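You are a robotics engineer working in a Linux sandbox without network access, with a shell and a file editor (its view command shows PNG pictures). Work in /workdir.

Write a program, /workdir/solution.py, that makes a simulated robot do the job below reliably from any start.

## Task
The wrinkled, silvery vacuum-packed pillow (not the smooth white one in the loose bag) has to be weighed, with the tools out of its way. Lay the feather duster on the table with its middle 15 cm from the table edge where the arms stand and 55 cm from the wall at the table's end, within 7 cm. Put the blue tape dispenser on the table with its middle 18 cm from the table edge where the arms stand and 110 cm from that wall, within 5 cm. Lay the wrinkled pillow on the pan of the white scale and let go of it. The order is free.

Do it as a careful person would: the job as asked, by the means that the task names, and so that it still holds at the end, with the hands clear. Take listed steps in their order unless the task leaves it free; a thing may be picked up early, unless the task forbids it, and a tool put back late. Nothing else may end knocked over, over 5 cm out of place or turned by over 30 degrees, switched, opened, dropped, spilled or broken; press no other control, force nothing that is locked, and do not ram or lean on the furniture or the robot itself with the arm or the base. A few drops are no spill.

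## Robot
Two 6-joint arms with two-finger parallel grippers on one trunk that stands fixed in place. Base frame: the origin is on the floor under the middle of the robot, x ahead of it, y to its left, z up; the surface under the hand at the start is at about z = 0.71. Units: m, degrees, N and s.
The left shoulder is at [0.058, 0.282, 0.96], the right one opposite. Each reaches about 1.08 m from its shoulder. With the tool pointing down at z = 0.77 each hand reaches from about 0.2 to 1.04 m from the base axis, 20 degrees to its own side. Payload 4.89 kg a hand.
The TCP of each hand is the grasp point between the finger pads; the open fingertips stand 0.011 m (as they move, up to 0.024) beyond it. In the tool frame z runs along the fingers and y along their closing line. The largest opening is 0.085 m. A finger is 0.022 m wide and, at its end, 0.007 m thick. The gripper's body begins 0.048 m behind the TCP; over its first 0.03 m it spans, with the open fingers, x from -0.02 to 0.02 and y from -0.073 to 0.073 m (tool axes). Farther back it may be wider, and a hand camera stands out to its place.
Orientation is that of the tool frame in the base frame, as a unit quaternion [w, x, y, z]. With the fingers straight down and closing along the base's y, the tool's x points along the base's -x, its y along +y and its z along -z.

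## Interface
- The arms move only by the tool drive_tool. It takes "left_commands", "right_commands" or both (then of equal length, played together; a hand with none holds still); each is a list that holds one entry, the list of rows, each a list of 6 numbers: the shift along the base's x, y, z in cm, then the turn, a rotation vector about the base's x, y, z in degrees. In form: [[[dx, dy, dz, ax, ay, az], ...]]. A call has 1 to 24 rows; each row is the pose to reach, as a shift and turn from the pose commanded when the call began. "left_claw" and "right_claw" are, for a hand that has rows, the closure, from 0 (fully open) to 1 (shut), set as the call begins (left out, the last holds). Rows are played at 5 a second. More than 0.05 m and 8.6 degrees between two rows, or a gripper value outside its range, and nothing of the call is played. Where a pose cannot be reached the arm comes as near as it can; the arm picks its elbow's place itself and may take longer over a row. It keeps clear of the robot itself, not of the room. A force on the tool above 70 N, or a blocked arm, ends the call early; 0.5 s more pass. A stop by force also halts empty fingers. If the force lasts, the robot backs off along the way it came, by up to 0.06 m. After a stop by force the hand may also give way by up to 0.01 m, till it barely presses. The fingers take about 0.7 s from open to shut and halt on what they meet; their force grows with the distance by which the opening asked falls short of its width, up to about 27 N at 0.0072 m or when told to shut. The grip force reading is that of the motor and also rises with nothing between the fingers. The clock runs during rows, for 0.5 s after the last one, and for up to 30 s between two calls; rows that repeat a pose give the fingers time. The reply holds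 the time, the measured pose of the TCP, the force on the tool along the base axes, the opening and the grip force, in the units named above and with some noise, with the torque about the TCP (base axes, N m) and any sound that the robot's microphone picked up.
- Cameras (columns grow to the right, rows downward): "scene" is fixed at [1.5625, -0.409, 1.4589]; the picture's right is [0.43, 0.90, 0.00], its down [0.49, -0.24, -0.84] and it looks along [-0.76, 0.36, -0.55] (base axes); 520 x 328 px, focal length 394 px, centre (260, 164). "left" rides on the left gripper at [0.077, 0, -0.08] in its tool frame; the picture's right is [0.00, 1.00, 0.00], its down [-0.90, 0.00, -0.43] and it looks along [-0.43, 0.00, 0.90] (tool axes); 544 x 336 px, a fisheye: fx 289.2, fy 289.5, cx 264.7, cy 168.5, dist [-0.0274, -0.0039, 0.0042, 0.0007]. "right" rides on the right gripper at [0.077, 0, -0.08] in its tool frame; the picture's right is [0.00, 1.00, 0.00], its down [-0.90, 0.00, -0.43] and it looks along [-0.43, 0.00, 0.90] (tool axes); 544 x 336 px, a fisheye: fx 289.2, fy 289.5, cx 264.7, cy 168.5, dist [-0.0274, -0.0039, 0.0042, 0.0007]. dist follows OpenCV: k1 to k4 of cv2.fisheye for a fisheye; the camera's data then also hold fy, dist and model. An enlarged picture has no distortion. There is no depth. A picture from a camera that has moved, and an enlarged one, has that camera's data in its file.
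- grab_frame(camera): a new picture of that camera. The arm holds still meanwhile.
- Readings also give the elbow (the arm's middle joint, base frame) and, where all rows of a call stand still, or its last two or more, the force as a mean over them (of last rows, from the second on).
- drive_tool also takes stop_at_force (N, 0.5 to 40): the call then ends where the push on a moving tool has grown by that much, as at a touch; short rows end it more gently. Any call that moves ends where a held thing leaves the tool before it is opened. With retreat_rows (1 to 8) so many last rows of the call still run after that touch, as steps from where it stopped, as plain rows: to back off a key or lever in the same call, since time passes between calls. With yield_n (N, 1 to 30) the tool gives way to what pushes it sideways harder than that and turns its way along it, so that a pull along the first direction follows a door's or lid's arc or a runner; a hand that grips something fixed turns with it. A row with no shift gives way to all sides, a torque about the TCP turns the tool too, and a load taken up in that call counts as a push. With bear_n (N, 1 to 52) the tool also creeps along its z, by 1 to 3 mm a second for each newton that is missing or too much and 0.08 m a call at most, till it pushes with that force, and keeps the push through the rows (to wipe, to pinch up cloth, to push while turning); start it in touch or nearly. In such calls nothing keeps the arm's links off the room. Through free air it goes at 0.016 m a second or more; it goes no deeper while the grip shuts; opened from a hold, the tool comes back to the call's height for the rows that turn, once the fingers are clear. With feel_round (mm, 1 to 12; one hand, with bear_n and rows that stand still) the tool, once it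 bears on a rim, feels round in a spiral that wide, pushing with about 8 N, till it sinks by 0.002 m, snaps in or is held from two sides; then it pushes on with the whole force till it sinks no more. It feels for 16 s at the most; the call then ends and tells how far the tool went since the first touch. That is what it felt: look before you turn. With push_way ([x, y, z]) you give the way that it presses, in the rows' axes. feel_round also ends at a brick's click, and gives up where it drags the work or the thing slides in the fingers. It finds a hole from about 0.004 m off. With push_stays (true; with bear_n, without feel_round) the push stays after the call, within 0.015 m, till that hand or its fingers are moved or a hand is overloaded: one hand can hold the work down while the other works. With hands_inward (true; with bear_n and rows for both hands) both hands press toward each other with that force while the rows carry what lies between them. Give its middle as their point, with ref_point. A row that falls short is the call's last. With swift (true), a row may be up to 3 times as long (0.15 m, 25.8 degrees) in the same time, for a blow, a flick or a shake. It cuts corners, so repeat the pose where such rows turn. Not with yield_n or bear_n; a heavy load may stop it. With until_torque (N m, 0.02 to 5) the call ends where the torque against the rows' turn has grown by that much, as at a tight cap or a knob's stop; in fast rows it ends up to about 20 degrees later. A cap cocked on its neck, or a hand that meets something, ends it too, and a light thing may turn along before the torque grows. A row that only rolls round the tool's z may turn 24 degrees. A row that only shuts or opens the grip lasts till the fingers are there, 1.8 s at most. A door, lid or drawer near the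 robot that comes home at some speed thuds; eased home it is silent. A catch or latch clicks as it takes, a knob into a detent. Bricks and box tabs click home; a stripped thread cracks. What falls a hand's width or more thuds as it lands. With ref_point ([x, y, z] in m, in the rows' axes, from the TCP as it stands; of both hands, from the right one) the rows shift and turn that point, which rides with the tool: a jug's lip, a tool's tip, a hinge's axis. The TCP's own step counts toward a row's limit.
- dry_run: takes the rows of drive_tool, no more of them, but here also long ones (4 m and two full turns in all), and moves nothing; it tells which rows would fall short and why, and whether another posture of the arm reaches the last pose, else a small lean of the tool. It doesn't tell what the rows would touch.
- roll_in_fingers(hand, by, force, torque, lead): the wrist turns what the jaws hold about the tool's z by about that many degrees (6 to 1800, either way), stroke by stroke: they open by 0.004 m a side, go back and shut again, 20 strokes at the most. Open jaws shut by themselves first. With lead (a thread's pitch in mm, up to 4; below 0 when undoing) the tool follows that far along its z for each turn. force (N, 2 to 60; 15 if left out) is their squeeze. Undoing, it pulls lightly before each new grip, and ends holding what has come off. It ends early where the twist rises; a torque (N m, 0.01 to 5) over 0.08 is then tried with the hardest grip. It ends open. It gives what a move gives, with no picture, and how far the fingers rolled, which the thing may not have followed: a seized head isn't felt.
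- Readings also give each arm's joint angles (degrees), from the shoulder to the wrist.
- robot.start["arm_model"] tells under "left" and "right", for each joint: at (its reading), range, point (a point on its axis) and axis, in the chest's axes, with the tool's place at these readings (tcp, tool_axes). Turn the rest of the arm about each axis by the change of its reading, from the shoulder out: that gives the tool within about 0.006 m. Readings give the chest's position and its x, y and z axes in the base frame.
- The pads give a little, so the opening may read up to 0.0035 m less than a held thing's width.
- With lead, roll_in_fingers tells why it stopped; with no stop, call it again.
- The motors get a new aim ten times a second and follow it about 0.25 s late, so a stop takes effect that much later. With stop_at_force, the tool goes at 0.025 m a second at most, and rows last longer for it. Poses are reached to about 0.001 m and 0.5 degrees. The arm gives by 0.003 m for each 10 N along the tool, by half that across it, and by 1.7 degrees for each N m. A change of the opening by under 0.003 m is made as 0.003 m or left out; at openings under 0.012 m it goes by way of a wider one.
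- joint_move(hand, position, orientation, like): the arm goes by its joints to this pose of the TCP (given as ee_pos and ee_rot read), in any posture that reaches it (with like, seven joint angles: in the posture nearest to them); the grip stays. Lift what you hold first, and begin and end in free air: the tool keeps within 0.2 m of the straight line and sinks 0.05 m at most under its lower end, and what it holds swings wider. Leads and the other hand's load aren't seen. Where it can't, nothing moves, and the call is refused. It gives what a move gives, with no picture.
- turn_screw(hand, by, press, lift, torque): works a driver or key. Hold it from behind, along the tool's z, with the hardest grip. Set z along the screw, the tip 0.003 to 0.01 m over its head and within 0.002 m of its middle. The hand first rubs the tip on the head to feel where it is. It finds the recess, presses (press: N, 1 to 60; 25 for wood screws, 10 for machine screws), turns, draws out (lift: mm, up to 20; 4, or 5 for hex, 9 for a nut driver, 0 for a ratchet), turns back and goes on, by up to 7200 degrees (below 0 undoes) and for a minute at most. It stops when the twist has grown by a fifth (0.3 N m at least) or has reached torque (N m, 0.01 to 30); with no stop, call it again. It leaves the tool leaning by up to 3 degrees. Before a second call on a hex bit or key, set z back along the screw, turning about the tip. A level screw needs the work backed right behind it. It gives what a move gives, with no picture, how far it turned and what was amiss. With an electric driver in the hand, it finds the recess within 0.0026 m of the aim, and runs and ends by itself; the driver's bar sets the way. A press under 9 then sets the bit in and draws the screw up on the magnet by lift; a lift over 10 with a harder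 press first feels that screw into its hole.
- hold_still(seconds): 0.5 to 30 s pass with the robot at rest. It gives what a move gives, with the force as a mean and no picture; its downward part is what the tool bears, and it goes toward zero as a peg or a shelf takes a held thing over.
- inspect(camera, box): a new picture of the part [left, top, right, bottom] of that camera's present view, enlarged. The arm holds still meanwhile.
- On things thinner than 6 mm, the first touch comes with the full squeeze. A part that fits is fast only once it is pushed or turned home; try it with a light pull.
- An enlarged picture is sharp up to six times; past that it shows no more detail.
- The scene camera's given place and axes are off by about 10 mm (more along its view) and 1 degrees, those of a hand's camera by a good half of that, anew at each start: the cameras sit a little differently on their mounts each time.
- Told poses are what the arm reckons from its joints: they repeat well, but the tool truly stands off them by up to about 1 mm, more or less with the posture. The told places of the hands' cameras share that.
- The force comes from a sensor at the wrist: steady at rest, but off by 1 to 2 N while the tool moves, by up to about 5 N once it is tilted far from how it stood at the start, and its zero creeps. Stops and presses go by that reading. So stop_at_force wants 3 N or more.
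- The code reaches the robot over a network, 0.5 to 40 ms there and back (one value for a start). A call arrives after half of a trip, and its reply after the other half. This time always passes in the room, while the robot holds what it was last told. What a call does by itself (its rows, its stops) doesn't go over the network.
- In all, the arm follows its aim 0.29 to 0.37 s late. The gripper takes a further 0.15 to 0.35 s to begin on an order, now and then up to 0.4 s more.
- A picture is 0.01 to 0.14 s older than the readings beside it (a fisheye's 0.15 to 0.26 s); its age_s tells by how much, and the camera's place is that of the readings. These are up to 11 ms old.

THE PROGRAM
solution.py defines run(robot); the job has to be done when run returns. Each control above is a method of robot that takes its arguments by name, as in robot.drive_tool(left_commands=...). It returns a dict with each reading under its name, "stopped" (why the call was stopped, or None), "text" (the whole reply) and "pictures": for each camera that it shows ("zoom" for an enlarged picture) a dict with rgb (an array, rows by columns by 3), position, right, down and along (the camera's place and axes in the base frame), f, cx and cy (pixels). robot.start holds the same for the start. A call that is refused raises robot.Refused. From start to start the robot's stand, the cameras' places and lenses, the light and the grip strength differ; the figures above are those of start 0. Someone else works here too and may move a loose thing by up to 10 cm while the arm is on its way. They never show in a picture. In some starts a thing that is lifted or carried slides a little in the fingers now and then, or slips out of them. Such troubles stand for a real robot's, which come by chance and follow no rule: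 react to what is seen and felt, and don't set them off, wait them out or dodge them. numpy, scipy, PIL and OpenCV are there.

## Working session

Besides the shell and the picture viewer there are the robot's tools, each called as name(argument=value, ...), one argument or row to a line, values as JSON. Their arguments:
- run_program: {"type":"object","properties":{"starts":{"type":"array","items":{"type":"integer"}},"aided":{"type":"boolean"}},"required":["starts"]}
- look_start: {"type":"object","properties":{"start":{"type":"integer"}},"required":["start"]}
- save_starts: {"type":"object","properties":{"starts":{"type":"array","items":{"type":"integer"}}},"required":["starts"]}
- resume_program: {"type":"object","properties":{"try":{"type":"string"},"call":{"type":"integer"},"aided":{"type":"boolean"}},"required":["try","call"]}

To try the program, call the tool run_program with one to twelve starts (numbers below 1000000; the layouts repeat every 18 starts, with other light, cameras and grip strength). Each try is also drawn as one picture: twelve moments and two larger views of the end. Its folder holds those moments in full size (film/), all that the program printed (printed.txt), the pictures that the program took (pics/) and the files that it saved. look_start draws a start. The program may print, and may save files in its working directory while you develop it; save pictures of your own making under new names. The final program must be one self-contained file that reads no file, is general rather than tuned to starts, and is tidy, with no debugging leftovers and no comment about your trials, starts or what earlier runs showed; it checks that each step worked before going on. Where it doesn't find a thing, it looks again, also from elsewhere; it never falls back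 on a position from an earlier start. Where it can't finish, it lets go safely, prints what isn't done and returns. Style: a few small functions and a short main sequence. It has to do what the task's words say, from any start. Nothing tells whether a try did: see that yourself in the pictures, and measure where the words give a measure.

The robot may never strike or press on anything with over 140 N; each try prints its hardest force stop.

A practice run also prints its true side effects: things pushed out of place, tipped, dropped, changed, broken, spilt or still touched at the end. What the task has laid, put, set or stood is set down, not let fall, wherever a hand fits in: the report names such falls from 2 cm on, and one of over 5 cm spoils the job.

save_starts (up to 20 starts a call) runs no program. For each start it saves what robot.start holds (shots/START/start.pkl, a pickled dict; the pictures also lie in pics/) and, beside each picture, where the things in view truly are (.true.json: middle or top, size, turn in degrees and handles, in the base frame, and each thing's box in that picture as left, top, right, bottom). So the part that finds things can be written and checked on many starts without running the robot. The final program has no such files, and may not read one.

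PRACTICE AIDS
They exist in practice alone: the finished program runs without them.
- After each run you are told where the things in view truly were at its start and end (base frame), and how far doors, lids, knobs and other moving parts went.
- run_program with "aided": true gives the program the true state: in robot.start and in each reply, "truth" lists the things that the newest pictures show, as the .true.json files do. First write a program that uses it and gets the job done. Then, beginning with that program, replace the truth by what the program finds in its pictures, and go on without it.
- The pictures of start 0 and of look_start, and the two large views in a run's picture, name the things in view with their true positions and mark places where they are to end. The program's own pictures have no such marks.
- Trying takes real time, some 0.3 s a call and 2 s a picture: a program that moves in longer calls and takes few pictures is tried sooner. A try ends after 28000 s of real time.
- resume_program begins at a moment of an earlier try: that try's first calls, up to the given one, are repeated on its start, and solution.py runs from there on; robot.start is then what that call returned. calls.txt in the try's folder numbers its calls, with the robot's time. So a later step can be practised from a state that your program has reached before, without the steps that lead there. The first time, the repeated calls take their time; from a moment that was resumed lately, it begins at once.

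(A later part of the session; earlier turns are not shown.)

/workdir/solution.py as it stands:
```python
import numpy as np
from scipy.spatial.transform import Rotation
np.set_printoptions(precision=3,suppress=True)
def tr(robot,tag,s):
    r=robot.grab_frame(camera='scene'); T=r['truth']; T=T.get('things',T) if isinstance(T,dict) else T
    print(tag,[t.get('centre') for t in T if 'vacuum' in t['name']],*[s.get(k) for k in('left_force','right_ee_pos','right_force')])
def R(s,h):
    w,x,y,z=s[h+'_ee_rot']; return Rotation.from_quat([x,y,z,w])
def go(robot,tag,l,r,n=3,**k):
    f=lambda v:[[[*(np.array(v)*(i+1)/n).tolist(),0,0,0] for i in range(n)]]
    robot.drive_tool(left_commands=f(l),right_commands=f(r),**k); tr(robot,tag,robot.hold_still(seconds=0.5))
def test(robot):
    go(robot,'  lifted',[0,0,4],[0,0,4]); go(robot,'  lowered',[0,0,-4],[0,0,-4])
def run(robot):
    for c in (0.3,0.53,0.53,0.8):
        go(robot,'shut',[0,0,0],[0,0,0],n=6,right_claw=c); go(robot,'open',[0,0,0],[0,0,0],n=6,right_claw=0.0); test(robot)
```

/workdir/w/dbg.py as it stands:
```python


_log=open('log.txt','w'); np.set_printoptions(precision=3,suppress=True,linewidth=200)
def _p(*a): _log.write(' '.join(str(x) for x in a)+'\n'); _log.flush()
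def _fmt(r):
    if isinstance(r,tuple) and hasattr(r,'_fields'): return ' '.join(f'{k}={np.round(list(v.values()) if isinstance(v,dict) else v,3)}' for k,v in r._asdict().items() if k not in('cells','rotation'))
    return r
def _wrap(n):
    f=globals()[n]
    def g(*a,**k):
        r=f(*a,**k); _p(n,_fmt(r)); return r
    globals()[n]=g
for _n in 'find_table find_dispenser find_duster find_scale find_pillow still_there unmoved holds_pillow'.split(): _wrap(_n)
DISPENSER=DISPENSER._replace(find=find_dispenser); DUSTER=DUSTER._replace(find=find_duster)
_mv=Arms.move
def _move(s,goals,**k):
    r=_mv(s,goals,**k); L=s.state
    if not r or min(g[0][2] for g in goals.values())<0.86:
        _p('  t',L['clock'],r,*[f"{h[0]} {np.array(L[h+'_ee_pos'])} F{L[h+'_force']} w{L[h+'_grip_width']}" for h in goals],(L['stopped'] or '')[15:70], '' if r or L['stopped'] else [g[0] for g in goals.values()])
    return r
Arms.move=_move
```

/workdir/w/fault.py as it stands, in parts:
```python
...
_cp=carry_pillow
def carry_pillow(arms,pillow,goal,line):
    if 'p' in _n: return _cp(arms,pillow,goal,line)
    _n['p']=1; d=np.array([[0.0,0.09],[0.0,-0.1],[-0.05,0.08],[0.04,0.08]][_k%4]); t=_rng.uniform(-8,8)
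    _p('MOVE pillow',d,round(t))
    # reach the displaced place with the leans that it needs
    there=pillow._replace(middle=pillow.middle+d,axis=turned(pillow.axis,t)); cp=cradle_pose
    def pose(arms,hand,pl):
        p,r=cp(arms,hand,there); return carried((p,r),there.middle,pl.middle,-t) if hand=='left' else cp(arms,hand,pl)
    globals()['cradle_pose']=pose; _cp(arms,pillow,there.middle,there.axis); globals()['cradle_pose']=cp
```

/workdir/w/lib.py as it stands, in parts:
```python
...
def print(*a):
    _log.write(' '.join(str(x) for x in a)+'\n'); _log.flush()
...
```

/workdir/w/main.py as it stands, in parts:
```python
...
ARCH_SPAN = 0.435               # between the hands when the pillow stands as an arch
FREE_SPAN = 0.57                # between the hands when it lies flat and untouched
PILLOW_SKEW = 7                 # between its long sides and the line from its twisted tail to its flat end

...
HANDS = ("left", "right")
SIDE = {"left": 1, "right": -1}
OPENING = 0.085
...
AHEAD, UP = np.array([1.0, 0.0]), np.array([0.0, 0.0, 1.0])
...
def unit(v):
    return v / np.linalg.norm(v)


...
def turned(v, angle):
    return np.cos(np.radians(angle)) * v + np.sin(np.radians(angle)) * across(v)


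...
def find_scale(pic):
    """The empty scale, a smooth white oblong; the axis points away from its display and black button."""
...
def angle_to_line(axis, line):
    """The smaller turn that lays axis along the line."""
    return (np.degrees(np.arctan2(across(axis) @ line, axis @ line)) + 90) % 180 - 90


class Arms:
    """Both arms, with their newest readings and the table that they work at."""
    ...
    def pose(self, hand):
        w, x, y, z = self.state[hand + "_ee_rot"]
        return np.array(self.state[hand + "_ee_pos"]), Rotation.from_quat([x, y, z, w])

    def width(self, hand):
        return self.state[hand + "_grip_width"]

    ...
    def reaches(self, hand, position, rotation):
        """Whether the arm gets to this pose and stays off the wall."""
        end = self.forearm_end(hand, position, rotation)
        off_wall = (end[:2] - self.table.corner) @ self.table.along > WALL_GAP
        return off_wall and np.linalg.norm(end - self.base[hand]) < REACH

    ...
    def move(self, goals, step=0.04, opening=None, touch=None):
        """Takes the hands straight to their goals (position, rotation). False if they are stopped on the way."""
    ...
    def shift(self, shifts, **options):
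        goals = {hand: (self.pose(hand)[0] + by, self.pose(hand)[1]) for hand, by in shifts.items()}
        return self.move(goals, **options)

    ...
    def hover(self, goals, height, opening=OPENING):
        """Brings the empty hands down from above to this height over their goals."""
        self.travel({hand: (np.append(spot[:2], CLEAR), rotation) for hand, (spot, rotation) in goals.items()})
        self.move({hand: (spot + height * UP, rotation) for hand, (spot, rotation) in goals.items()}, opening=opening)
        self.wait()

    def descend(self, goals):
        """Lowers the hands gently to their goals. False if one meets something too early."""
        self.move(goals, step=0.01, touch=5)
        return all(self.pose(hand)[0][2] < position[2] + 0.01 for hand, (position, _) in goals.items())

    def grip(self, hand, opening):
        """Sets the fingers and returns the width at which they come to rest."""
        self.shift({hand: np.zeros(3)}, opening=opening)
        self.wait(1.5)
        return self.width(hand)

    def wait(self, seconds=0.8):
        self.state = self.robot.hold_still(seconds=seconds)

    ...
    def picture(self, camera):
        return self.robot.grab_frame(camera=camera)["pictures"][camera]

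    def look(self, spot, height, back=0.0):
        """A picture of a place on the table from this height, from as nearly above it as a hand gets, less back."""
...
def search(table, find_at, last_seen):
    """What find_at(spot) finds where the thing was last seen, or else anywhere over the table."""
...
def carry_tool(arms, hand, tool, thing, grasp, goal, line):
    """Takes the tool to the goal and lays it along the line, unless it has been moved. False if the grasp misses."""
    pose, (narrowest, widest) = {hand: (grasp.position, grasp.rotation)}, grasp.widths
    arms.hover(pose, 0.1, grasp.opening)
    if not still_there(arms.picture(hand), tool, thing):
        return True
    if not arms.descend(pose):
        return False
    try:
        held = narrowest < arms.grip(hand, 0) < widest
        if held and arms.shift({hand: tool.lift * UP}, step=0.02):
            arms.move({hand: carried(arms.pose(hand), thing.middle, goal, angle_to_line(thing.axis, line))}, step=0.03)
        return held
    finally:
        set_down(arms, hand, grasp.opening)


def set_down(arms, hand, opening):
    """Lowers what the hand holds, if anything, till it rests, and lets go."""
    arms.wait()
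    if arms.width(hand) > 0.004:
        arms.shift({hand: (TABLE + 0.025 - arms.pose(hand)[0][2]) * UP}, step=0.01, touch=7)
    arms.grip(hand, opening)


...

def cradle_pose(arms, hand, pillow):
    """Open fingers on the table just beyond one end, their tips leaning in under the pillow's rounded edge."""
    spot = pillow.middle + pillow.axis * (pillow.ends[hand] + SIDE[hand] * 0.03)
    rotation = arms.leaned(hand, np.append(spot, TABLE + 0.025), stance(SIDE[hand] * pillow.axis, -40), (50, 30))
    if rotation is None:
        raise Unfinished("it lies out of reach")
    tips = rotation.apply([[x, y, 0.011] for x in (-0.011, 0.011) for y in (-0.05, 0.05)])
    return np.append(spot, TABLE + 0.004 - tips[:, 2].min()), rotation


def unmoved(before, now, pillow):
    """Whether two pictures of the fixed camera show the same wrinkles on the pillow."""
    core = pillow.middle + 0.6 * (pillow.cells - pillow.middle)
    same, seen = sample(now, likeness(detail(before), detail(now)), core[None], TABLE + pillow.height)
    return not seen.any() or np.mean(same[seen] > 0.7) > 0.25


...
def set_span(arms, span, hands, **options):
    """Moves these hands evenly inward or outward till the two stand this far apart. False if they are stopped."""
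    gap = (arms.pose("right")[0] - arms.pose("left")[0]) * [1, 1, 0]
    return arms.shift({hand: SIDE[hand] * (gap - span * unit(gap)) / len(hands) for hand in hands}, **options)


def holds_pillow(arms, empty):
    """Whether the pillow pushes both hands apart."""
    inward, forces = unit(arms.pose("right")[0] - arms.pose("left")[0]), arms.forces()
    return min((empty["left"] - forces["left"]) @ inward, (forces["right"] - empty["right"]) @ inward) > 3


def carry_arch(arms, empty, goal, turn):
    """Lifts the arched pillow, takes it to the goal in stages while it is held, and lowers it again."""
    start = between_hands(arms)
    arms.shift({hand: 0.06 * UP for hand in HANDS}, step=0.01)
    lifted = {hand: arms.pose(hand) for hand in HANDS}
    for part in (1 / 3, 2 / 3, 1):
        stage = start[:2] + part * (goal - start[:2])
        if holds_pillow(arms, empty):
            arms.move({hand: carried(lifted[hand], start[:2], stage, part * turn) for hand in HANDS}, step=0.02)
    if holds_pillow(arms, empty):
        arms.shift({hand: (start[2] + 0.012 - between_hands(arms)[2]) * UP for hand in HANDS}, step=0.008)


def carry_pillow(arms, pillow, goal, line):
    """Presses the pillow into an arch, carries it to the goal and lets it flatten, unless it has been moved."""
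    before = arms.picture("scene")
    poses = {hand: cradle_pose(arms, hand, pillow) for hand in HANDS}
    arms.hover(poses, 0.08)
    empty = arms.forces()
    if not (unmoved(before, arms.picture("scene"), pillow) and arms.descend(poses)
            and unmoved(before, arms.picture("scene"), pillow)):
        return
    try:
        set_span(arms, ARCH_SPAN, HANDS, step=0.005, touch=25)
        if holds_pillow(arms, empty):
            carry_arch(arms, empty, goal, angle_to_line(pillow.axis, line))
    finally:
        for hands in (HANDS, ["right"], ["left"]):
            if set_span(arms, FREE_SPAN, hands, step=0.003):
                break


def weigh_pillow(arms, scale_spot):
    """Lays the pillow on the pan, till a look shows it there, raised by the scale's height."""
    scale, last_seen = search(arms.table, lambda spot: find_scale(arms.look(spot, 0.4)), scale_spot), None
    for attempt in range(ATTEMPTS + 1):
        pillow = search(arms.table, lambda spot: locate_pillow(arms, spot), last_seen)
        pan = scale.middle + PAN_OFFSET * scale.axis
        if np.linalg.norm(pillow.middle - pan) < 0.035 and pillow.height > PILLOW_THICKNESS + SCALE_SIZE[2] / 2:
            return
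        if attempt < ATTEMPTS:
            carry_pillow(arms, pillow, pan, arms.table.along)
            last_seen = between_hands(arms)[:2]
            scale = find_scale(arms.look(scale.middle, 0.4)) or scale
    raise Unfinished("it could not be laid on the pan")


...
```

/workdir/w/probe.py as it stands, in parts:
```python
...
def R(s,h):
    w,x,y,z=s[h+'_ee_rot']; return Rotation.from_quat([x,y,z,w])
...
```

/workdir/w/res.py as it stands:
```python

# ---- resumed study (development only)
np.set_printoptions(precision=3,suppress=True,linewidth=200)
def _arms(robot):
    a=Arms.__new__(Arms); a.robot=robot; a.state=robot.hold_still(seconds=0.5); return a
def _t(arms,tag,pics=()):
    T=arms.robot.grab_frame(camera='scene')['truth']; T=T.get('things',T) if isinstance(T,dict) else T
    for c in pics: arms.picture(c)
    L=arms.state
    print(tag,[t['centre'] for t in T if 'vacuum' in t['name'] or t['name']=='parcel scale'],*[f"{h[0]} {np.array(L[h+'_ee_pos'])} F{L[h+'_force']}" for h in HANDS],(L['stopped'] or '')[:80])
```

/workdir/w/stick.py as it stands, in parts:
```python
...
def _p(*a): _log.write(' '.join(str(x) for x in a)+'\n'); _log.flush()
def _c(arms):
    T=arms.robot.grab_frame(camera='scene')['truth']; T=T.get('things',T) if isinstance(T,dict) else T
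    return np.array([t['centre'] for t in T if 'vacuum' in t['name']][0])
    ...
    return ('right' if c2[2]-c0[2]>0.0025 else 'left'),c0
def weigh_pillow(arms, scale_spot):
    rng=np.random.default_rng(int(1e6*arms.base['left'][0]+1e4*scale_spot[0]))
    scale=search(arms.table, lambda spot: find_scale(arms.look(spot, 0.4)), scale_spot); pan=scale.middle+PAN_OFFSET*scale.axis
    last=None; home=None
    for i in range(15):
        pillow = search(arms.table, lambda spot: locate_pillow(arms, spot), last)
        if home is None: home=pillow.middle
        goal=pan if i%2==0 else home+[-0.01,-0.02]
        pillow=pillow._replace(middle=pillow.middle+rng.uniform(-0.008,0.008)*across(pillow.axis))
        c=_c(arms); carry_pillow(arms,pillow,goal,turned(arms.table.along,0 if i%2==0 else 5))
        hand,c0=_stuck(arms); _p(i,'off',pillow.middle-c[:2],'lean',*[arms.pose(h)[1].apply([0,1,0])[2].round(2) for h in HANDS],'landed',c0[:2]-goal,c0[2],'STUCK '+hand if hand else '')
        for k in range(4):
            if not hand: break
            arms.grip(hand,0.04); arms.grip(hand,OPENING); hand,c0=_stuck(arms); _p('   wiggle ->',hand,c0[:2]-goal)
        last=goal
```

```bash
cd /workdir && cp w/main.py w/main_v018.py && python - <<'EOF'
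import glob,re,numpy as np
# squeeze forces at every positive holds_pillow in the logged runs
V=[]
for f in glob.glob('runs/01[3-9]*/log.txt'):
    L=open(f).read().split('\n')
    for i,l in enumerate(L):
        if l.startswith('holds_pillow True') and L[i-1].startswith('  t'):
            F=re.findall(r'F\[([^\]]*)\]',L[i-1])
            if len(F)==2: V.append([np.hypot(*map(float,x.split(',')[:2])) for x in F])
V=np.array(V); print(len(V),np.percentile(V,[0,1,50,99,100],axis=0).round(1))
s=open('w/main.py').read()
def rep(a,b):
    global s
    assert s.count(a)==1,a
    s=s.replace(a,b)
rep("""FREE_SPAN = 0.57                # between the hands when it lies flat and untouched
""","""ARCH_PUSH = (3, 12)             # with which the arch pushes them apart; a pillow that stays flat pushes harder
FREE_SPAN = 0.57                # between the hands when it lies flat and untouched
END_GAPS = {"left": 0.03, "right": 0.045}   # to the hands from its ends as seen; the thin right end looks short
""")
rep('''    def descend(self, goals):
        """Lowers the hands gently to their goals. False if one meets something too early."""
        self.move(goals, step=0.01, touch=5)
        return all(self.pose(hand)[0][2] < position[2] + 0.01 for hand, (position, _) in goals.items())

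    def grip(self, hand, opening):
        """Sets the fingers and returns the width at which they come to rest."""
        self.shift({hand: np.zeros(3)}, opening=opening)
        self.wait(1.5)
        return self.width(hand)
''','''    def descend(self, goals, slack):
        """Lowers the hands gently to their goals. False if one meets something more than slack too early."""
        self.move(goals, step=0.01, touch=5)
        return all(self.pose(hand)[0][2] < position[2] + slack for hand, (position, _) in goals.items())

    def grip(self, hands, opening):
        """Sets the fingers and lets them come to rest."""
        self.shift({hand: np.zeros(3) for hand in hands}, opening=opening)
        self.wait(1.5)
''')
rep("""    if not arms.descend(pose):
        return False
    try:
        held = narrowest < arms.grip(hand, 0) < widest
""","""    if not arms.descend(pose, slack=0.01):
        return False
    try:
        arms.grip([hand], 0)
        held = narrowest < arms.width(hand) < widest
""")
rep("    arms.grip(hand, opening)\n","    arms.grip([hand], opening)\n")
rep('''def cradle_pose(arms, hand, pillow):
    """Open fingers on the table just beyond one end, their tips leaning in under the pillow's rounded edge."""
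    spot = pillow.middle + pillow.axis * (pillow.ends[hand] + SIDE[hand] * 0.03)
''','''def cradle_pose(arms, hand, pillow, misses):
    """Open fingers on the table beyond one end (farther after a miss), leaning in under the pillow's rounded edge."""
    spot = pillow.middle + pillow.axis * (pillow.ends[hand] + SIDE[hand] * (END_GAPS[hand] + 0.005 * misses))
''')
rep('''    """Whether the pillow pushes both hands apart."""
    inward, forces = unit(arms.pose("right")[0] - arms.pose("left")[0]), arms.forces()
    return min((empty["left"] - forces["left"]) @ inward, (forces["right"] - empty["right"]) @ inward) > 3
''','''    """Whether the pillow pushes both hands apart as an arch does."""
    leftward, forces = unit(arms.pose("left")[0] - arms.pose("right")[0]), arms.forces()
    return all(ARCH_PUSH[0] < SIDE[hand] * (forces[hand] - empty[hand]) @ leftward < ARCH_PUSH[1] for hand in HANDS)
''')
a=s.index("def carry_pillow("); b=s.index("def weigh_pillow(")
s=s[:a]+'''def release_pillow(arms):
    """Spreads the hands till the pillow lies flat, then works the fingers, so that no tip stays caught in it."""
    for hands in (HANDS, ["right"], ["left"]):
        if set_span(arms, FREE_SPAN, hands, step=0.003):
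            break
    arms.shift({hand: 0.008 * UP for hand in HANDS})
    arms.grip(HANDS, 0.035)
    arms.grip(HANDS, OPENING)


def carry_pillow(arms, pillow, goal, line, misses):
    """Presses the pillow into an arch and carries it to the goal, unless it has been moved. False if the hands miss."""
    before = arms.picture("scene")
    poses = {hand: cradle_pose(arms, hand, pillow, misses) for hand in HANDS}
    arms.hover(poses, 0.08)
    empty = arms.forces()
    if not unmoved(before, arms.picture("scene"), pillow):
        return True
    if not (arms.descend(poses, slack=0.004) and unmoved(before, arms.picture("scene"), pillow)):
        return False
    try:
        set_span(arms, ARCH_SPAN, HANDS, step=0.005, touch=25)
        held = holds_pillow(arms, empty)
        if held:
            carry_arch(arms, empty, goal, angle_to_line(pillow.axis, line))
        return held
    finally:
        release_pillow(arms)


'''+s[b:]
rep("""    scale, last_seen = search(arms.table, lambda spot: find_scale(arms.look(spot, 0.4)), scale_spot), None
""","""    scale = search(arms.table, lambda spot: find_scale(arms.look(spot, 0.4)), scale_spot)
    last_seen, misses = None, 0
""")
rep("""            carry_pillow(arms, pillow, pan, arms.table.along)
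""","""            if not carry_pillow(arms, pillow, pan, arms.table.along, misses):
                misses += 1
""")
open('w/main.py','w').write(s)

h=open('w/stick.py').read()
h=h.replace("carry_pillow(arms,pillow,goal,turned(arms.table.along,0 if i%2==0 else 5))","ok=carry_pillow(arms,pillow,goal,turned(arms.table.along,0 if i%2==0 else 5),0)")
h=h.replace("_p(i,'off'","_p(i,ok,_push,'wig',_w[0],'off'").replace("arms.grip(hand,0.04); arms.grip(hand,OPENING)","arms.grip([hand],0.04); arms.grip([hand],OPENING)")
h=h.replace("        c=_c(arms); ok=","        _push.clear(); c=_c(arms); ok=")
h+='''
_push=[]; _w=[None]; _hp=holds_pillow
def holds_pillow(arms,empty):
    r=_hp(arms,empty)
    if not _push or not r: _push.extend(round(float(SIDE[h]*(arms.state[h+'_force'][1]-empty[h][1])),1) for h in HANDS)
    return r
_g=Arms.grip
def _grip(s,hands,o):
    if len(hands)==2 and o<0.05: _w[0]=_c(s)
    _g(s,hands,o)
    if len(hands)==2 and o>0.05: _w[0]=_c(s)-_w[0]
Arms.grip=_grip
'''
open('w/stick.py','w').write(h)
EOF
awk 'length>120' w/main.py; cat w/main.py w/res.py > solution.py; cat >> solution.py <<'EOF'
def run(robot):
    arms=_arms(robot); _t(arms,'start')
    release_pillow(arms); _t(arms,'released')
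    arms.shift({hand: 0.05 * UP for hand in HANDS}); arms.wait(); _t(arms,'lift')
EOF
```

```text
170 [[ 3.5  4.6]
 [ 4.   4.8]
 [ 6.8  6.7]
 [ 9.8 10.7]
 [11.2 11.6]]
```

resume_program(
  try="018_start207",
  call=94,
  aided=true,
)

```text
start 207: the program ran to its end; ended at 169 s after 12 calls; force stops 0; side effects: packed pillow is still touched; picture: runs/027_start207/film.png
truly, at the start (base frame, m): feather duster middle [0.98, 0.436, 0.727], turned -170.0 degrees; packing table back strip top [0.365, -0.2, 0.71], turned 90.0 degrees; tape dispenser middle [0.586, -0.102, 0.758], turned 90.0 degrees; vacuum-packed pillow middle [0.92, -0.009, 0.74]; parcel scale pan top [0.618, -0.1, 0.728], turned -90.0 degrees; tape brake middle [0.622, -0.139, 0.758], turned to -0.0 degrees (shut 0.0, open 2.0); packing tape roll middle [0.618, -0.1, 0.758], turned to 0.0 degrees (shut 0.0, open 360.0); parcel scale tare button middle [0.514, -0.155, 0.729], slid to -0.0 (shut 0.0, open 0.002); packing tape roll middle [0.555, 0.49, 0.734], turned 90.0 degrees; parcel scale middle [0.6, -0.1, 0.719], turned -90.0 degrees; packing tape roll middle [0.55, 0.35, 0.734], turned 90.0 degrees
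truly, at the end (base frame, m): feather duster middle [0.369, 0.121, 0.727], turned -89.0 degrees; packing table back strip top [0.365, -0.2, 0.71], turned 90.0 degrees; tape dispenser middle [0.421, -0.453, 0.74], turned 100.0 degrees; vacuum-packed pillow middle [0.626, -0.113, 0.767]; parcel scale pan top [0.618, -0.1, 0.728], turned -90.0 degrees; shipping label middle [0.55, 0.19, 0.71], turned -98.0 degrees; packing tape roll middle [0.55, 0.35, 0.734], turned 90.0 degrees; packing tape roll middle [0.453, -0.445, 0.74], turned to -4.3 degrees (shut 0.0, open 360.0); tape brake middle [0.464, -0.483, 0.74], turned to -0.0 degrees (shut 0.0, open 2.0); parcel scale tare button middle [0.514, -0.155, 0.729], slid to -0.0 (shut 0.0, open 0.002); parcel scale middle [0.6, -0.1, 0.719], turned -90.0 degrees; packing tape roll middle [0.555, 0.49, 0.734], turned 90.0 degrees; pillow middle [0.754, -0.746, 0.752]; clear packing bag middle [0.821, -0.75, 0.738]
truly, parts that move: tape brake turns from 0 (shut) to 2 (open) degrees: -0 at the start, -0 to -0 on the way, -0 at the end; packing tape roll turns from 0 (shut) to 360 (open) degrees: 0 at the start, 0 to 0 on the way, 0 at the end; parcel scale tare button slides from 0 (shut) to 2 (open) mm: -0 at the start, -0 to -0 on the way, -0 at the end; packing tape roll turns from 0 (shut) to 360 (open) degrees: -4.3 at the start, -4.3 to -4.3 on the way, -4.3 at the end
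start [[0.623, -0.11, 0.756], [0.6, -0.1, 0.719]] l [0.626 0.18  0.742] F[0.2, -0.3, 0.5] r [ 0.643 -0.386  0.748] F[0.1, 2.5, 0.6] 
released [[0.626, -0.112, 0.757], [0.6, -0.1, 0.719]] l [0.626 0.182 0.749] F[-0.4, 0.1, 0.7] r [ 0.643 -0.387  0.756] F[0.9, 2.2, -0.1] 
lift [[0.626, -0.113, 0.767], [0.6, -0.1, 0.719]] l [0.626 0.182 0.8  ] F[-0.3, 0.2, 0.3] r [ 0.643 -0.387  0.805] F[0.5, 2.0, -0.8]
```

```bash
cd /workdir && sed -i 's/^ARCH_PUSH = (3, 12)/ARCH_PUSH = (3, 14)/' w/main.py && cat w/main.py w/res.py > solution.py; cat >> solution.py <<'EOF'
def run(robot):
    arms=_arms(robot); _t(arms,'start')
    arms.shift({'left':np.array([0,-0.01,-0.004])}); arms.grip(['left'],0); print('width',arms.width('left')); _t(arms,'pinched',['left'])
    for i in range(3):
        arms.shift({'right':np.array([0,-0.008,0])},step=0.003); arms.wait(); _t(arms,'pull')
    arms.grip(['left'],OPENING)
    for i in range(7):
        arms.shift({hand: 0.04 * UP for hand in HANDS}); arms.wait(); _t(arms,'lift')
EOF
```

```text
(no output)
```

resume_program(
  try="018_start207",
  call=94,
  aided=true,
)

```text
start 207: the program ran to its end; ended at 192 s after 39 calls; force stops 0; side effects: none; picture: runs/028_start207/film.png
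truly, at the start (base frame, m): feather duster middle [0.98, 0.436, 0.727], turned -170.0 degrees; packing table back strip top [0.365, -0.2, 0.71], turned 90.0 degrees; tape dispenser middle [0.586, -0.102, 0.758], turned 90.0 degrees; vacuum-packed pillow middle [0.92, -0.009, 0.74]; parcel scale pan top [0.618, -0.1, 0.728], turned -90.0 degrees; tape brake middle [0.622, -0.139, 0.758], turned to -0.0 degrees (shut 0.0, open 2.0); packing tape roll middle [0.618, -0.1, 0.758], turned to 0.0 degrees (shut 0.0, open 360.0); parcel scale tare button middle [0.514, -0.155, 0.729], slid to -0.0 (shut 0.0, open 0.002); packing tape roll middle [0.555, 0.49, 0.734], turned 90.0 degrees; parcel scale middle [0.6, -0.1, 0.719], turned -90.0 degrees; packing tape roll middle [0.55, 0.35, 0.734], turned 90.0 degrees
truly, at the end (base frame, m): feather duster middle [0.369, 0.121, 0.727], turned -89.0 degrees; packing table back strip top [0.365, -0.2, 0.71], turned 90.0 degrees; tape dispenser middle [0.421, -0.453, 0.74], turned 100.0 degrees; vacuum-packed pillow middle [0.619, -0.161, 0.753]; parcel scale pan top [0.618, -0.1, 0.728], turned -90.0 degrees; shipping label middle [0.55, 0.19, 0.71], turned -98.0 degrees; packing tape roll middle [0.55, 0.35, 0.734], turned 90.0 degrees; tape brake middle [0.464, -0.483, 0.74], turned to -0.0 degrees (shut 0.0, open 2.0); packing tape roll middle [0.453, -0.445, 0.74], turned to -4.3 degrees (shut 0.0, open 360.0); parcel scale middle [0.6, -0.1, 0.719], turned -90.0 degrees; parcel scale tare button middle [0.514, -0.155, 0.729], slid to -0.0 (shut 0.0, open 0.002); packing tape roll middle [0.555, 0.49, 0.734], turned 90.0 degrees
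truly, parts that move: tape brake turns from 0 (shut) to 2 (open) degrees: -0 at the start, -0 to -0 on the way, -0 at the end; packing tape roll turns from 0 (shut) to 360 (open) degrees: 0 at the start, 0 to 0 on the way, 0 at the end; parcel scale tare button slides from 0 (shut) to 2 (open) mm: -0 at the start, -0 to -0 on the way, -0 at the end; packing tape roll turns from 0 (shut) to 360 (open) degrees: -4.3 at the start, -4.3 to -4.3 on the way, -4.3 at the end
start [[0.623, -0.11, 0.756], [0.6, -0.1, 0.719]] l [0.626 0.18  0.742] F[0.2, -0.3, 0.5] r [ 0.643 -0.386  0.748] F[0.1, 2.5, 0.6] 
width 0.0077
pinched [[0.622, -0.111, 0.756], [0.6, -0.1, 0.719]] l [0.626 0.171 0.738] F[-0.2, 0.4, 0.7] r [ 0.643 -0.386  0.748] F[0.0, 2.4, 0.2] 
pull [[0.622, -0.114, 0.755], [0.6, -0.1, 0.719]] l [0.626 0.17  0.738] F[-0.4, -0.8, 0.7] r [ 0.643 -0.394  0.748] F[0.5, 3.5, 0.3] 
pull [[0.622, -0.118, 0.755], [0.6, -0.1, 0.719]] l [0.626 0.171 0.738] F[-0.2, -2.0, 1.0] r [ 0.643 -0.402  0.748] F[0.5, 4.7, 0.5] 
pull [[0.621, -0.121, 0.755], [0.6, -0.1, 0.719]] l [0.626 0.17  0.738] F[-0.5, -3.3, 1.2] r [ 0.643 -0.408  0.748] F[0.7, 6.8, 0.3] 
lift [[0.621, -0.134, 0.762], [0.6, -0.1, 0.719]] l [0.626 0.171 0.778] F[0.1, 0.5, 0.0] r [ 0.643 -0.41   0.787] F[0.4, 1.7, -1.0] 
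lift [[0.62, -0.137, 0.773], [0.6, -0.1, 0.719]] l [0.625 0.171 0.818] F[0.1, 0.6, -0.2] r [ 0.643 -0.409  0.828] F[0.5, 1.8, -1.2] 
lift [[0.62, -0.143, 0.786], [0.6, -0.1, 0.719]] l [0.625 0.171 0.858] F[-0.8, 0.4, 0.2] r [ 0.643 -0.41   0.868] F[0.1, 1.9, -1.3] 
lift [[0.618, -0.152, 0.802], [0.6, -0.1, 0.719]] l [0.626 0.171 0.898] F[-0.7, 0.4, 1.2] r [ 0.643 -0.41   0.908] F[0.6, 1.8, -1.3] 
lift [[0.619, -0.161, 0.753], [0.6, -0.1, 0.719]] l [0.626 0.171 0.938] F[-0.7, 0.7, 0.5] r [ 0.643 -0.41   0.948] F[0.4, 1.2, -0.1] 
lift [[0.619, -0.161, 0.753], [0.6, -0.1, 0.719]] l [0.625 0.171 0.978] F[-0.1, -0.1, 0.5] r [ 0.643 -0.41   0.988] F[0.8, 0.9, -0.3] 
lift [[0.619, -0.161, 0.753], [0.6, -0.1, 0.719]] l [0.625 0.171 1.018] F[-1.2, 0.6, 0.9] r [ 0.643 -0.41   1.028] F[0.3, 1.1, 0.1]
```

```bash
cd /workdir && cat w/main.py w/res.py > solution.py; cat >> solution.py <<'EOF'
def run(robot):
    arms=_arms(robot); _t(arms,'start'); H='right'
    def test():
        arms.shift({H: 0.04 * UP}); arms.wait(); _t(arms,'   lift'); arms.shift({H: -0.04 * UP})
    p,r=arms.pose(H)
    for a in (-14,-28,-42):
        arms.move({H:(p,Rotation.from_euler('x',a,degrees=True)*r)}); arms.wait(); print(arms.pose(H)[1].apply(UP)); _t(arms,f'turn {a}'); test()
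EOF
```

```text
(no output)
```

resume_program(
  try="018_start207",
  call=94,
  aided=true,
)

```text
start 207: the program ran to its end; ended at 176 s after 23 calls; force stops 0; side effects: none; picture: runs/029_start207/film.png
truly, at the start (base frame, m): feather duster middle [0.98, 0.436, 0.727], turned -170.0 degrees; packing table back strip top [0.365, -0.2, 0.71], turned 90.0 degrees; tape dispenser middle [0.586, -0.102, 0.758], turned 90.0 degrees; vacuum-packed pillow middle [0.92, -0.009, 0.74]; parcel scale pan top [0.618, -0.1, 0.728], turned -90.0 degrees; tape brake middle [0.622, -0.139, 0.758], turned to -0.0 degrees (shut 0.0, open 2.0); packing tape roll middle [0.618, -0.1, 0.758], turned to 0.0 degrees (shut 0.0, open 360.0); parcel scale tare button middle [0.514, -0.155, 0.729], slid to -0.0 (shut 0.0, open 0.002); packing tape roll middle [0.555, 0.49, 0.734], turned 90.0 degrees; parcel scale middle [0.6, -0.1, 0.719], turned -90.0 degrees; packing tape roll middle [0.55, 0.35, 0.734], turned 90.0 degrees
truly, at the end (base frame, m): feather duster middle [0.369, 0.121, 0.727], turned -89.0 degrees; packing table back strip top [0.365, -0.2, 0.71], turned 90.0 degrees; tape dispenser middle [0.421, -0.453, 0.74], turned 100.0 degrees; vacuum-packed pillow middle [0.623, -0.11, 0.755]; parcel scale pan top [0.618, -0.1, 0.728], turned -90.0 degrees; shipping label middle [0.55, 0.19, 0.71], turned -98.0 degrees; packing tape roll middle [0.55, 0.35, 0.734], turned 90.0 degrees; packing tape roll middle [0.453, -0.445, 0.74], turned to -4.3 degrees (shut 0.0, open 360.0); tape brake middle [0.464, -0.483, 0.74], turned to -0.0 degrees (shut 0.0, open 2.0); parcel scale tare button middle [0.514, -0.155, 0.729], slid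 to -0.0 (shut 0.0, open 0.002); parcel scale middle [0.6, -0.1, 0.719], turned -90.0 degrees; packing tape roll middle [0.555, 0.49, 0.734], turned 90.0 degrees; pillow middle [0.754, -0.746, 0.752]; clear packing bag middle [0.821, -0.75, 0.738]
truly, parts that move: tape brake turns from 0 (shut) to 2 (open) degrees: -0 at the start, -0 to -0 on the way, -0 at the end; packing tape roll turns from 0 (shut) to 360 (open) degrees: 0 at the start, 0 to 0 on the way, 0 at the end; parcel scale tare button slides from 0 (shut) to 2 (open) mm: -0 at the start, -0 to -0 on the way, -0 at the end; packing tape roll turns from 0 (shut) to 360 (open) degrees: -4.3 at the start, -4.3 to -4.3 on the way, -4.3 at the end
start [[0.623, -0.11, 0.756], [0.6, -0.1, 0.719]] l [0.626 0.18  0.742] F[0.2, -0.3, 0.5] r [ 0.643 -0.386  0.748] F[0.1, 2.5, 0.6] 
[ 0.156  0.445 -0.882]
turn -14 [[0.623, -0.11, 0.755], [0.6, -0.1, 0.719]] l [0.626 0.18  0.742] F[0.0, 0.0, 0.9] r [ 0.643 -0.387  0.748] F[0.1, 0.7, 0.1] 
   lift [[0.623, -0.11, 0.755], [0.6, -0.1, 0.719]] l [0.626 0.18  0.742] F[0.1, -0.1, 0.7] r [ 0.643 -0.386  0.788] F[0.2, 0.7, -0.2] 
[ 0.162  0.214 -0.963]
turn -28 [[0.623, -0.11, 0.755], [0.6, -0.1, 0.719]] l [0.626 0.181 0.742] F[-0.1, -0.4, 0.4] r [ 0.644 -0.386  0.748] F[0.4, 0.5, -0.1] 
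   lift [[0.623, -0.11, 0.755], [0.6, -0.1, 0.719]] l [0.626 0.18  0.742] F[-0.7, 0.0, 0.7] r [ 0.644 -0.386  0.788] F[0.0, 0.3, -0.6] 
[ 0.161 -0.017 -0.987]
turn -42 [[0.623, -0.11, 0.755], [0.6, -0.1, 0.719]] l [0.626 0.18  0.742] F[-0.4, -0.1, 0.6] r [ 0.643 -0.386  0.748] F[1.1, 0.0, -0.2] 
   lift [[0.623, -0.11, 0.755], [0.6, -0.1, 0.719]] l [0.626 0.18  0.742] F[-0.6, -0.1, 0.3] r [ 0.643 -0.386  0.788] F[0.5, 0.0, -0.4]
```

```bash
cd /workdir && python - <<'EOF'
s=open('w/main.py').read()
def rep(a,b):
    global s
    assert s.count(a)==1,a
    s=s.replace(a,b)
rep('''    def grip(self, hands, opening):
        """Sets the fingers and lets them come to rest."""
        self.shift({hand: np.zeros(3) for hand in hands}, opening=opening)
        self.wait(1.5)
''','''    def grip(self, hand, opening):
        """Sets the fingers and returns the width at which they come to rest."""
        self.shift({hand: np.zeros(3)}, opening=opening)
        self.wait(1.5)
        return self.width(hand)
''')
rep("""        arms.grip([hand], 0)
        held = narrowest < arms.width(hand) < widest
""","""        held = narrowest < arms.grip(hand, 0) < widest
""")
rep("    arms.grip([hand], opening)\n","    arms.grip(hand, opening)\n")
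a=s.index("def release_pillow("); b=s.index("def carry_pillow(")
s=s[:a]+'''def steeper(arms, hand):
    """The hand's pose with its fingers turned most of the way to straight down, if the arm allows it."""
    position, rotation = arms.pose(hand)
    steep = Rotation.from_rotvec(0.75 * np.cross(UP, rotation.apply(UP))) * rotation
    return position, steep if arms.reaches(hand, position, steep) else rotation


def release_pillow(arms):
    """Spreads the hands till the pillow lies flat, then turns the fingertips out from under its edge."""
    for hands in (HANDS, ["right"], ["left"]):
        if set_span(arms, FREE_SPAN, hands, step=0.003):
            break
    arms.move({hand: steeper(arms, hand) for hand in HANDS})


'''+s[b:]
open('w/main.py','w').write(s)
h=open('w/stick.py').read()
h=h[:h.index('_g=Arms.grip')].replace("arms.grip([hand],0.04); arms.grip([hand],OPENING)","arms.grip(hand,0.04); arms.grip(hand,OPENING)")
h+='''
_st=steeper
def steeper(arms,hand):
    if hand=='left': _w[0]=_c(arms)
    return _st(arms,hand)
_rp=release_pillow
def release_pillow(arms):
    _rp(arms); _w[0]=_c(arms)-_w[0]
'''
open('w/stick.py','w').write(h)
EOF
python - <<'EOF'
import numpy as np
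z=np.array([0.159,0.643,-0.749]); from scipy.spatial.transform import Rotation as R
print(R.from_rotvec(0.75*np.cross([0,0,1],z)).apply(z))
EOF
awk '$2>255 && $2<345 {n=$4=="drive_tool"?"D":($4=="hold_still"?"h":"G"); printf "%s%s@%d ",n,$1,$2}' runs/024_start206/calls.txt | fold -w 230
```

```text
[ 0.05409115  0.21874597 -0.97414339]
D162@259 G163@259 D164@261 h165@262 G166@262 D167@264 D168@267 h169@269 G170@269 D171@270 h172@271 G173@271 D174@272 h175@274 G176@274 G177@276 G178@276 D179@279 D180@281 h181@282 h182@284 G183@284 D184@288 G185@288 D186@291 h187@
292 D188@294 h189@296 D190@297 h191@299 D192@300 h193@302 D194@303 h195@305 D196@307 D197@312 G198@312 D199@313 h200@315 G201@315 D202@316 h203@317 G204@317 D205@319 D206@321 h207@323 D208@325 h209@327 G210@327 D211@328 h212@329 G
213@329 D214@330 D215@335 h216@336 G217@336 D218@337 h219@338 G220@338 D221@339 h222@340 G223@341 G224@343 G225@343 
```

```bash
cd /workdir && cat w/main.py w/res.py > solution.py; cat >> solution.py <<'EOF'
def run(robot):
    Arms.reaches=lambda *a:True
    arms=_arms(robot); _t(arms,'start')
    release_pillow(arms); _t(arms,'released')
    arms.shift({hand: 0.05 * UP for hand in HANDS}); arms.wait(); _t(arms,'lift')
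EOF
```

```text
(no output)
```

resume_program(
  try="024_start206",
  call=197,
  aided=true,
)

```text
start 206: the program ran to its end; ended at 319 s after 8 calls; force stops 0; side effects: none; picture: runs/030_start206/film.png
truly, at the start (base frame, m): feather duster middle [1.03, 0.486, 0.727], turned -170.0 degrees; packing table back strip top [0.415, -0.15, 0.71], turned 90.0 degrees; tape dispenser middle [0.636, -0.052, 0.758], turned 90.0 degrees; vacuum-packed pillow middle [0.97, 0.041, 0.74]; parcel scale pan top [0.668, -0.05, 0.728], turned -90.0 degrees; parcel scale tare button middle [0.564, -0.105, 0.729], slid to -0.0 (shut 0.0, open 0.002); tape brake middle [0.672, -0.089, 0.758], turned to -0.0 degrees (shut 0.0, open 2.0); packing tape roll middle [0.668, -0.05, 0.758], turned to 0.0 degrees (shut 0.0, open 360.0); packing tape roll middle [0.6, 0.4, 0.734], turned 90.0 degrees; parcel scale middle [0.65, -0.05, 0.719], turned -90.0 degrees; shipping label middle [0.6, 0.24, 0.71], turned -98.0 degrees; packing tape roll middle [0.605, 0.54, 0.734], turned 90.0 degrees; bag bundle middle [0.869, 0.648, 0.78]
truly, at the end (base frame, m): feather duster middle [0.429, 0.152, 0.727], turned -91.0 degrees; packing table back strip top [0.415, -0.15, 0.71], turned 90.0 degrees; tape dispenser middle [0.462, -0.408, 0.74], turned 88.0 degrees; vacuum-packed pillow middle [0.954, -0.008, 0.74]; parcel scale pan top [0.668, -0.05, 0.728], turned -90.0 degrees; shipping label middle [0.6, 0.24, 0.71], turned -98.0 degrees; packing tape roll middle [0.6, 0.4, 0.734], turned 90.0 degrees; bag bundle middle [0.869, 0.648, 0.78]; parcel scale middle [0.65, -0.05, 0.719], turned -90.0 degrees; packing tape roll middle [0.605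, 0.54, 0.734], turned 90.0 degrees; clear packing bag middle [0.871, -0.7, 0.738]
truly, parts that move: parcel scale tare button slides from 0 (shut) to 2 (open) mm: -0 at the start, -0 to -0 on the way, -0 at the end; tape brake turns from 0 (shut) to 2 (open) degrees: -0 at the start, -0 to -0 on the way, -0 at the end; packing tape roll turns from 0 (shut) to 360 (open) degrees: 0 at the start, 0 to 0 on the way, 0 at the end; packing tape roll turns from 0 (shut) to 360 (open) degrees: 0 at the start, -0.8 to 0 on the way, -0.8 at the end; packing tape roll turns from 0 (shut) to 360 (open) degrees: -0.5 at the start, -0.5 to -0.5 on the way, -0.5 at the end; packing tape roll turns from 0 (shut) to 360 (open) degrees: -0.5 at the start, -0.5 to -0.5 on the way, -0.5 at the end; packing tape roll turns from 0 (shut) to 360 (open) degrees: -0.8 at the start, -0.8 to -0.8 on the way, -0.8 at the end; packing tape roll turns from 0 (shut) to 360 (open) degrees: -0.8 at the start, -0.8 to -0.8 on the way, -0.8 at the end
start [[0.954, -0.006, 0.741], [0.65, -0.05, 0.719]] l [0.931 0.292 0.741] F[-1.4, 0.8, -0.9] r [ 0.973 -0.272  0.742] F[0.8, 0.5, -2.2] 
released [[0.954, -0.008, 0.74], [0.65, -0.05, 0.719]] l [0.931 0.295 0.741] F[-0.7, 0.2, -1.0] r [ 0.976 -0.275  0.743] F[0.3, 0.3, -0.5] 
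lift [[0.954, -0.008, 0.74], [0.65, -0.05, 0.719]] l [0.931 0.295 0.791] F[-0.8, 0.5, -1.4] r [ 0.974 -0.274  0.792] F[0.8, -0.1, -0.8]
```

```bash
cd /workdir && python - <<'EOF'
s=open('w/main.py').read()
def rep(a,b,n=1):
    global s
    assert s.count(a)==n,a
    s=s.replace(a,b)
rep("""ARCH_PUSH = (3, 14)             # with which the arch pushes them apart; a pillow that stays flat pushes harder
""","""HELD_PUSH = 3                   # the arch pushes them apart harder than this
FLAT_PUSH = 13                  # a pillow that has not arched pushes harder than this
""")
a=s.index("def holds_pillow("); b=s.index("def carry_arch(")
s=s[:a]+'''def pillow_push(arms, empty):
    """The force with which the pillow pushes the hands apart, from their readings now and when empty."""
    leftward, forces = unit(arms.pose("left")[0] - arms.pose("right")[0]), arms.forces()
    return min(SIDE[hand] * (forces[hand] - empty[hand]) @ leftward for hand in HANDS)


'''+s[b:]
rep("if holds_pillow(arms, empty):","if pillow_push(arms, empty) > HELD_PUSH:",2)
rep("""        held = holds_pillow(arms, empty)
        if held:
            carry_arch(arms, empty, goal, angle_to_line(pillow.axis, line))
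        return held
""","""        arched = HELD_PUSH < pillow_push(arms, empty) < FLAT_PUSH
        if arched:
            carry_arch(arms, empty, goal, angle_to_line(pillow.axis, line))
        return arched
""")
open('w/main.py','w').write(s)
h=open('w/stick.py').read()
a=h.index('_push=[]'); b=h.index('_st=steeper')
h=h[:a]+'''_push=[]; _w=[None]; _hp=pillow_push
def pillow_push(arms,empty):
    r=_hp(arms,empty); _push.append(round(float(r),1)); return r
'''+h[b:]
open('w/stick.py','w').write(h)
d=open('w/dbg.py').read().replace('holds_pillow','pillow_push'); open('w/dbg.py','w').write(d)
f=open('w/fault.py').read()
f=f.replace("def carry_pillow(arms,pillow,goal,line):","def carry_pillow(arms,pillow,goal,line,misses):").replace("_cp(arms,pillow,goal,line)","_cp(arms,pillow,goal,line,misses)").replace("def pose(arms,hand,pl):","def pose(arms,hand,pl,m):").replace("cp(arms,hand,there)","cp(arms,hand,there,m)").replace("cp(arms,hand,pl)","cp(arms,hand,pl,m)").replace("_cp(arms,pillow,there.middle,there.axis); globals()['cradle_pose']=cp","_cp(arms,pillow,there.middle,there.axis,0); globals()['cradle_pose']=cp; return True")
open('w/fault.py','w').write(f)
EOF
awk 'length>120' w/main.py; sed -n '/^# ------.* the pillow/,/^# ------.* the job/p' w/main.py; cat w/main.py w/stick.py > solution.py; python -c "import ast;ast.parse(open('solution.py').read())"
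```

```text
# ---------------------------------------------------------------- the pillow

def cradle_pose(arms, hand, pillow, misses):
    """Open fingers on the table beyond one end (farther after a miss), leaning in under the pillow's rounded edge."""
    spot = pillow.middle + pillow.axis * (pillow.ends[hand] + SIDE[hand] * (END_GAPS[hand] + 0.005 * misses))
    rotation = arms.leaned(hand, np.append(spot, TABLE + 0.025), stance(SIDE[hand] * pillow.axis, -40), (50, 30))
    if rotation is None:
        raise Unfinished("it lies out of reach")
    tips = rotation.apply([[x, y, 0.011] for x in (-0.011, 0.011) for y in (-0.05, 0.05)])
    return np.append(spot, TABLE + 0.004 - tips[:, 2].min()), rotation


def unmoved(before, now, pillow):
    """Whether two pictures of the fixed camera show the same wrinkles on the pillow."""
    core = pillow.middle + 0.6 * (pillow.cells - pillow.middle)
    same, seen = sample(now, likeness(detail(before), detail(now)), core[None], TABLE + pillow.height)
    return not seen.any() or np.mean(same[seen] > 0.7) > 0.25


def between_hands(arms):
    return (arms.pose("left")[0] + arms.pose("right")[0]) / 2


def set_span(arms, span, hands, **options):
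    """Moves these hands evenly inward or outward till the two stand this far apart. False if they are stopped."""
    gap = (arms.pose("right")[0] - arms.pose("left")[0]) * [1, 1, 0]
    return arms.shift({hand: SIDE[hand] * (gap - span * unit(gap)) / len(hands) for hand in hands}, **options)


def pillow_push(arms, empty):
    """The force with which the pillow pushes the hands apart, from their readings now and when empty."""
    leftward, forces = unit(arms.pose("left")[0] - arms.pose("right")[0]), arms.forces()
    return min(SIDE[hand] * (forces[hand] - empty[hand]) @ leftward for hand in HANDS)


def carry_arch(arms, empty, goal, turn):
    """Lifts the arched pillow, takes it to the goal in stages while it is held, and lowers it again."""
    start = between_hands(arms)
    arms.shift({hand: 0.06 * UP for hand in HANDS}, step=0.01)
    lifted = {hand: arms.pose(hand) for hand in HANDS}
    for part in (1 / 3, 2 / 3, 1):
        stage = start[:2] + part * (goal - start[:2])
        if pillow_push(arms, empty) > HELD_PUSH:
            arms.move({hand: carried(lifted[hand], start[:2], stage, part * turn) for hand in HANDS}, step=0.02)
    if pillow_push(arms, empty) > HELD_PUSH:
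        arms.shift({hand: (start[2] + 0.012 - between_hands(arms)[2]) * UP for hand in HANDS}, step=0.008)


def steeper(arms, hand):
    """The hand's pose with its fingers turned most of the way to straight down, if the arm allows it."""
    position, rotation = arms.pose(hand)
    steep = Rotation.from_rotvec(0.75 * np.cross(UP, rotation.apply(UP))) * rotation
    return position, steep if arms.reaches(hand, position, steep) else rotation


def release_pillow(arms):
    """Spreads the hands till the pillow lies flat, then turns the fingertips out from under its edge."""
    for hands in (HANDS, ["right"], ["left"]):
        if set_span(arms, FREE_SPAN, hands, step=0.003):
            break
    arms.move({hand: steeper(arms, hand) for hand in HANDS})


def carry_pillow(arms, pillow, goal, line, misses):
    """Presses the pillow into an arch and carries it to the goal, unless it has been moved. False if the hands miss."""
    before = arms.picture("scene")
    poses = {hand: cradle_pose(arms, hand, pillow, misses) for hand in HANDS}
    arms.hover(poses, 0.08)
    empty = arms.forces()
    if not unmoved(before, arms.picture("scene"), pillow):
        return True
    if not (arms.descend(poses, slack=0.004) and unmoved(before, arms.picture("scene"), pillow)):
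        return False
    try:
        set_span(arms, ARCH_SPAN, HANDS, step=0.005, touch=25)
        arched = HELD_PUSH < pillow_push(arms, empty) < FLAT_PUSH
        if arched:
            carry_arch(arms, empty, goal, angle_to_line(pillow.axis, line))
        return arched
    finally:
        release_pillow(arms)


def weigh_pillow(arms, scale_spot):
    """Lays the pillow on the pan, till a look shows it there, raised by the scale's height."""
    scale = search(arms.table, lambda spot: find_scale(arms.look(spot, 0.4)), scale_spot)
    last_seen, misses = None, 0
    for attempt in range(ATTEMPTS + 1):
        pillow = search(arms.table, lambda spot: locate_pillow(arms, spot), last_seen)
        pan = scale.middle + PAN_OFFSET * scale.axis
        if np.linalg.norm(pillow.middle - pan) < 0.035 and pillow.height > PILLOW_THICKNESS + SCALE_SIZE[2] / 2:
            return
        if attempt < ATTEMPTS:
            if not carry_pillow(arms, pillow, pan, arms.table.along, misses):
                misses += 1
            last_seen = between_hands(arms)[:2]
            scale = find_scale(arms.look(scale.middle, 0.4)) or scale
    raise Unfinished("it could not be laid on the pan")


# ---------------------------------------------------------------- the job
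```

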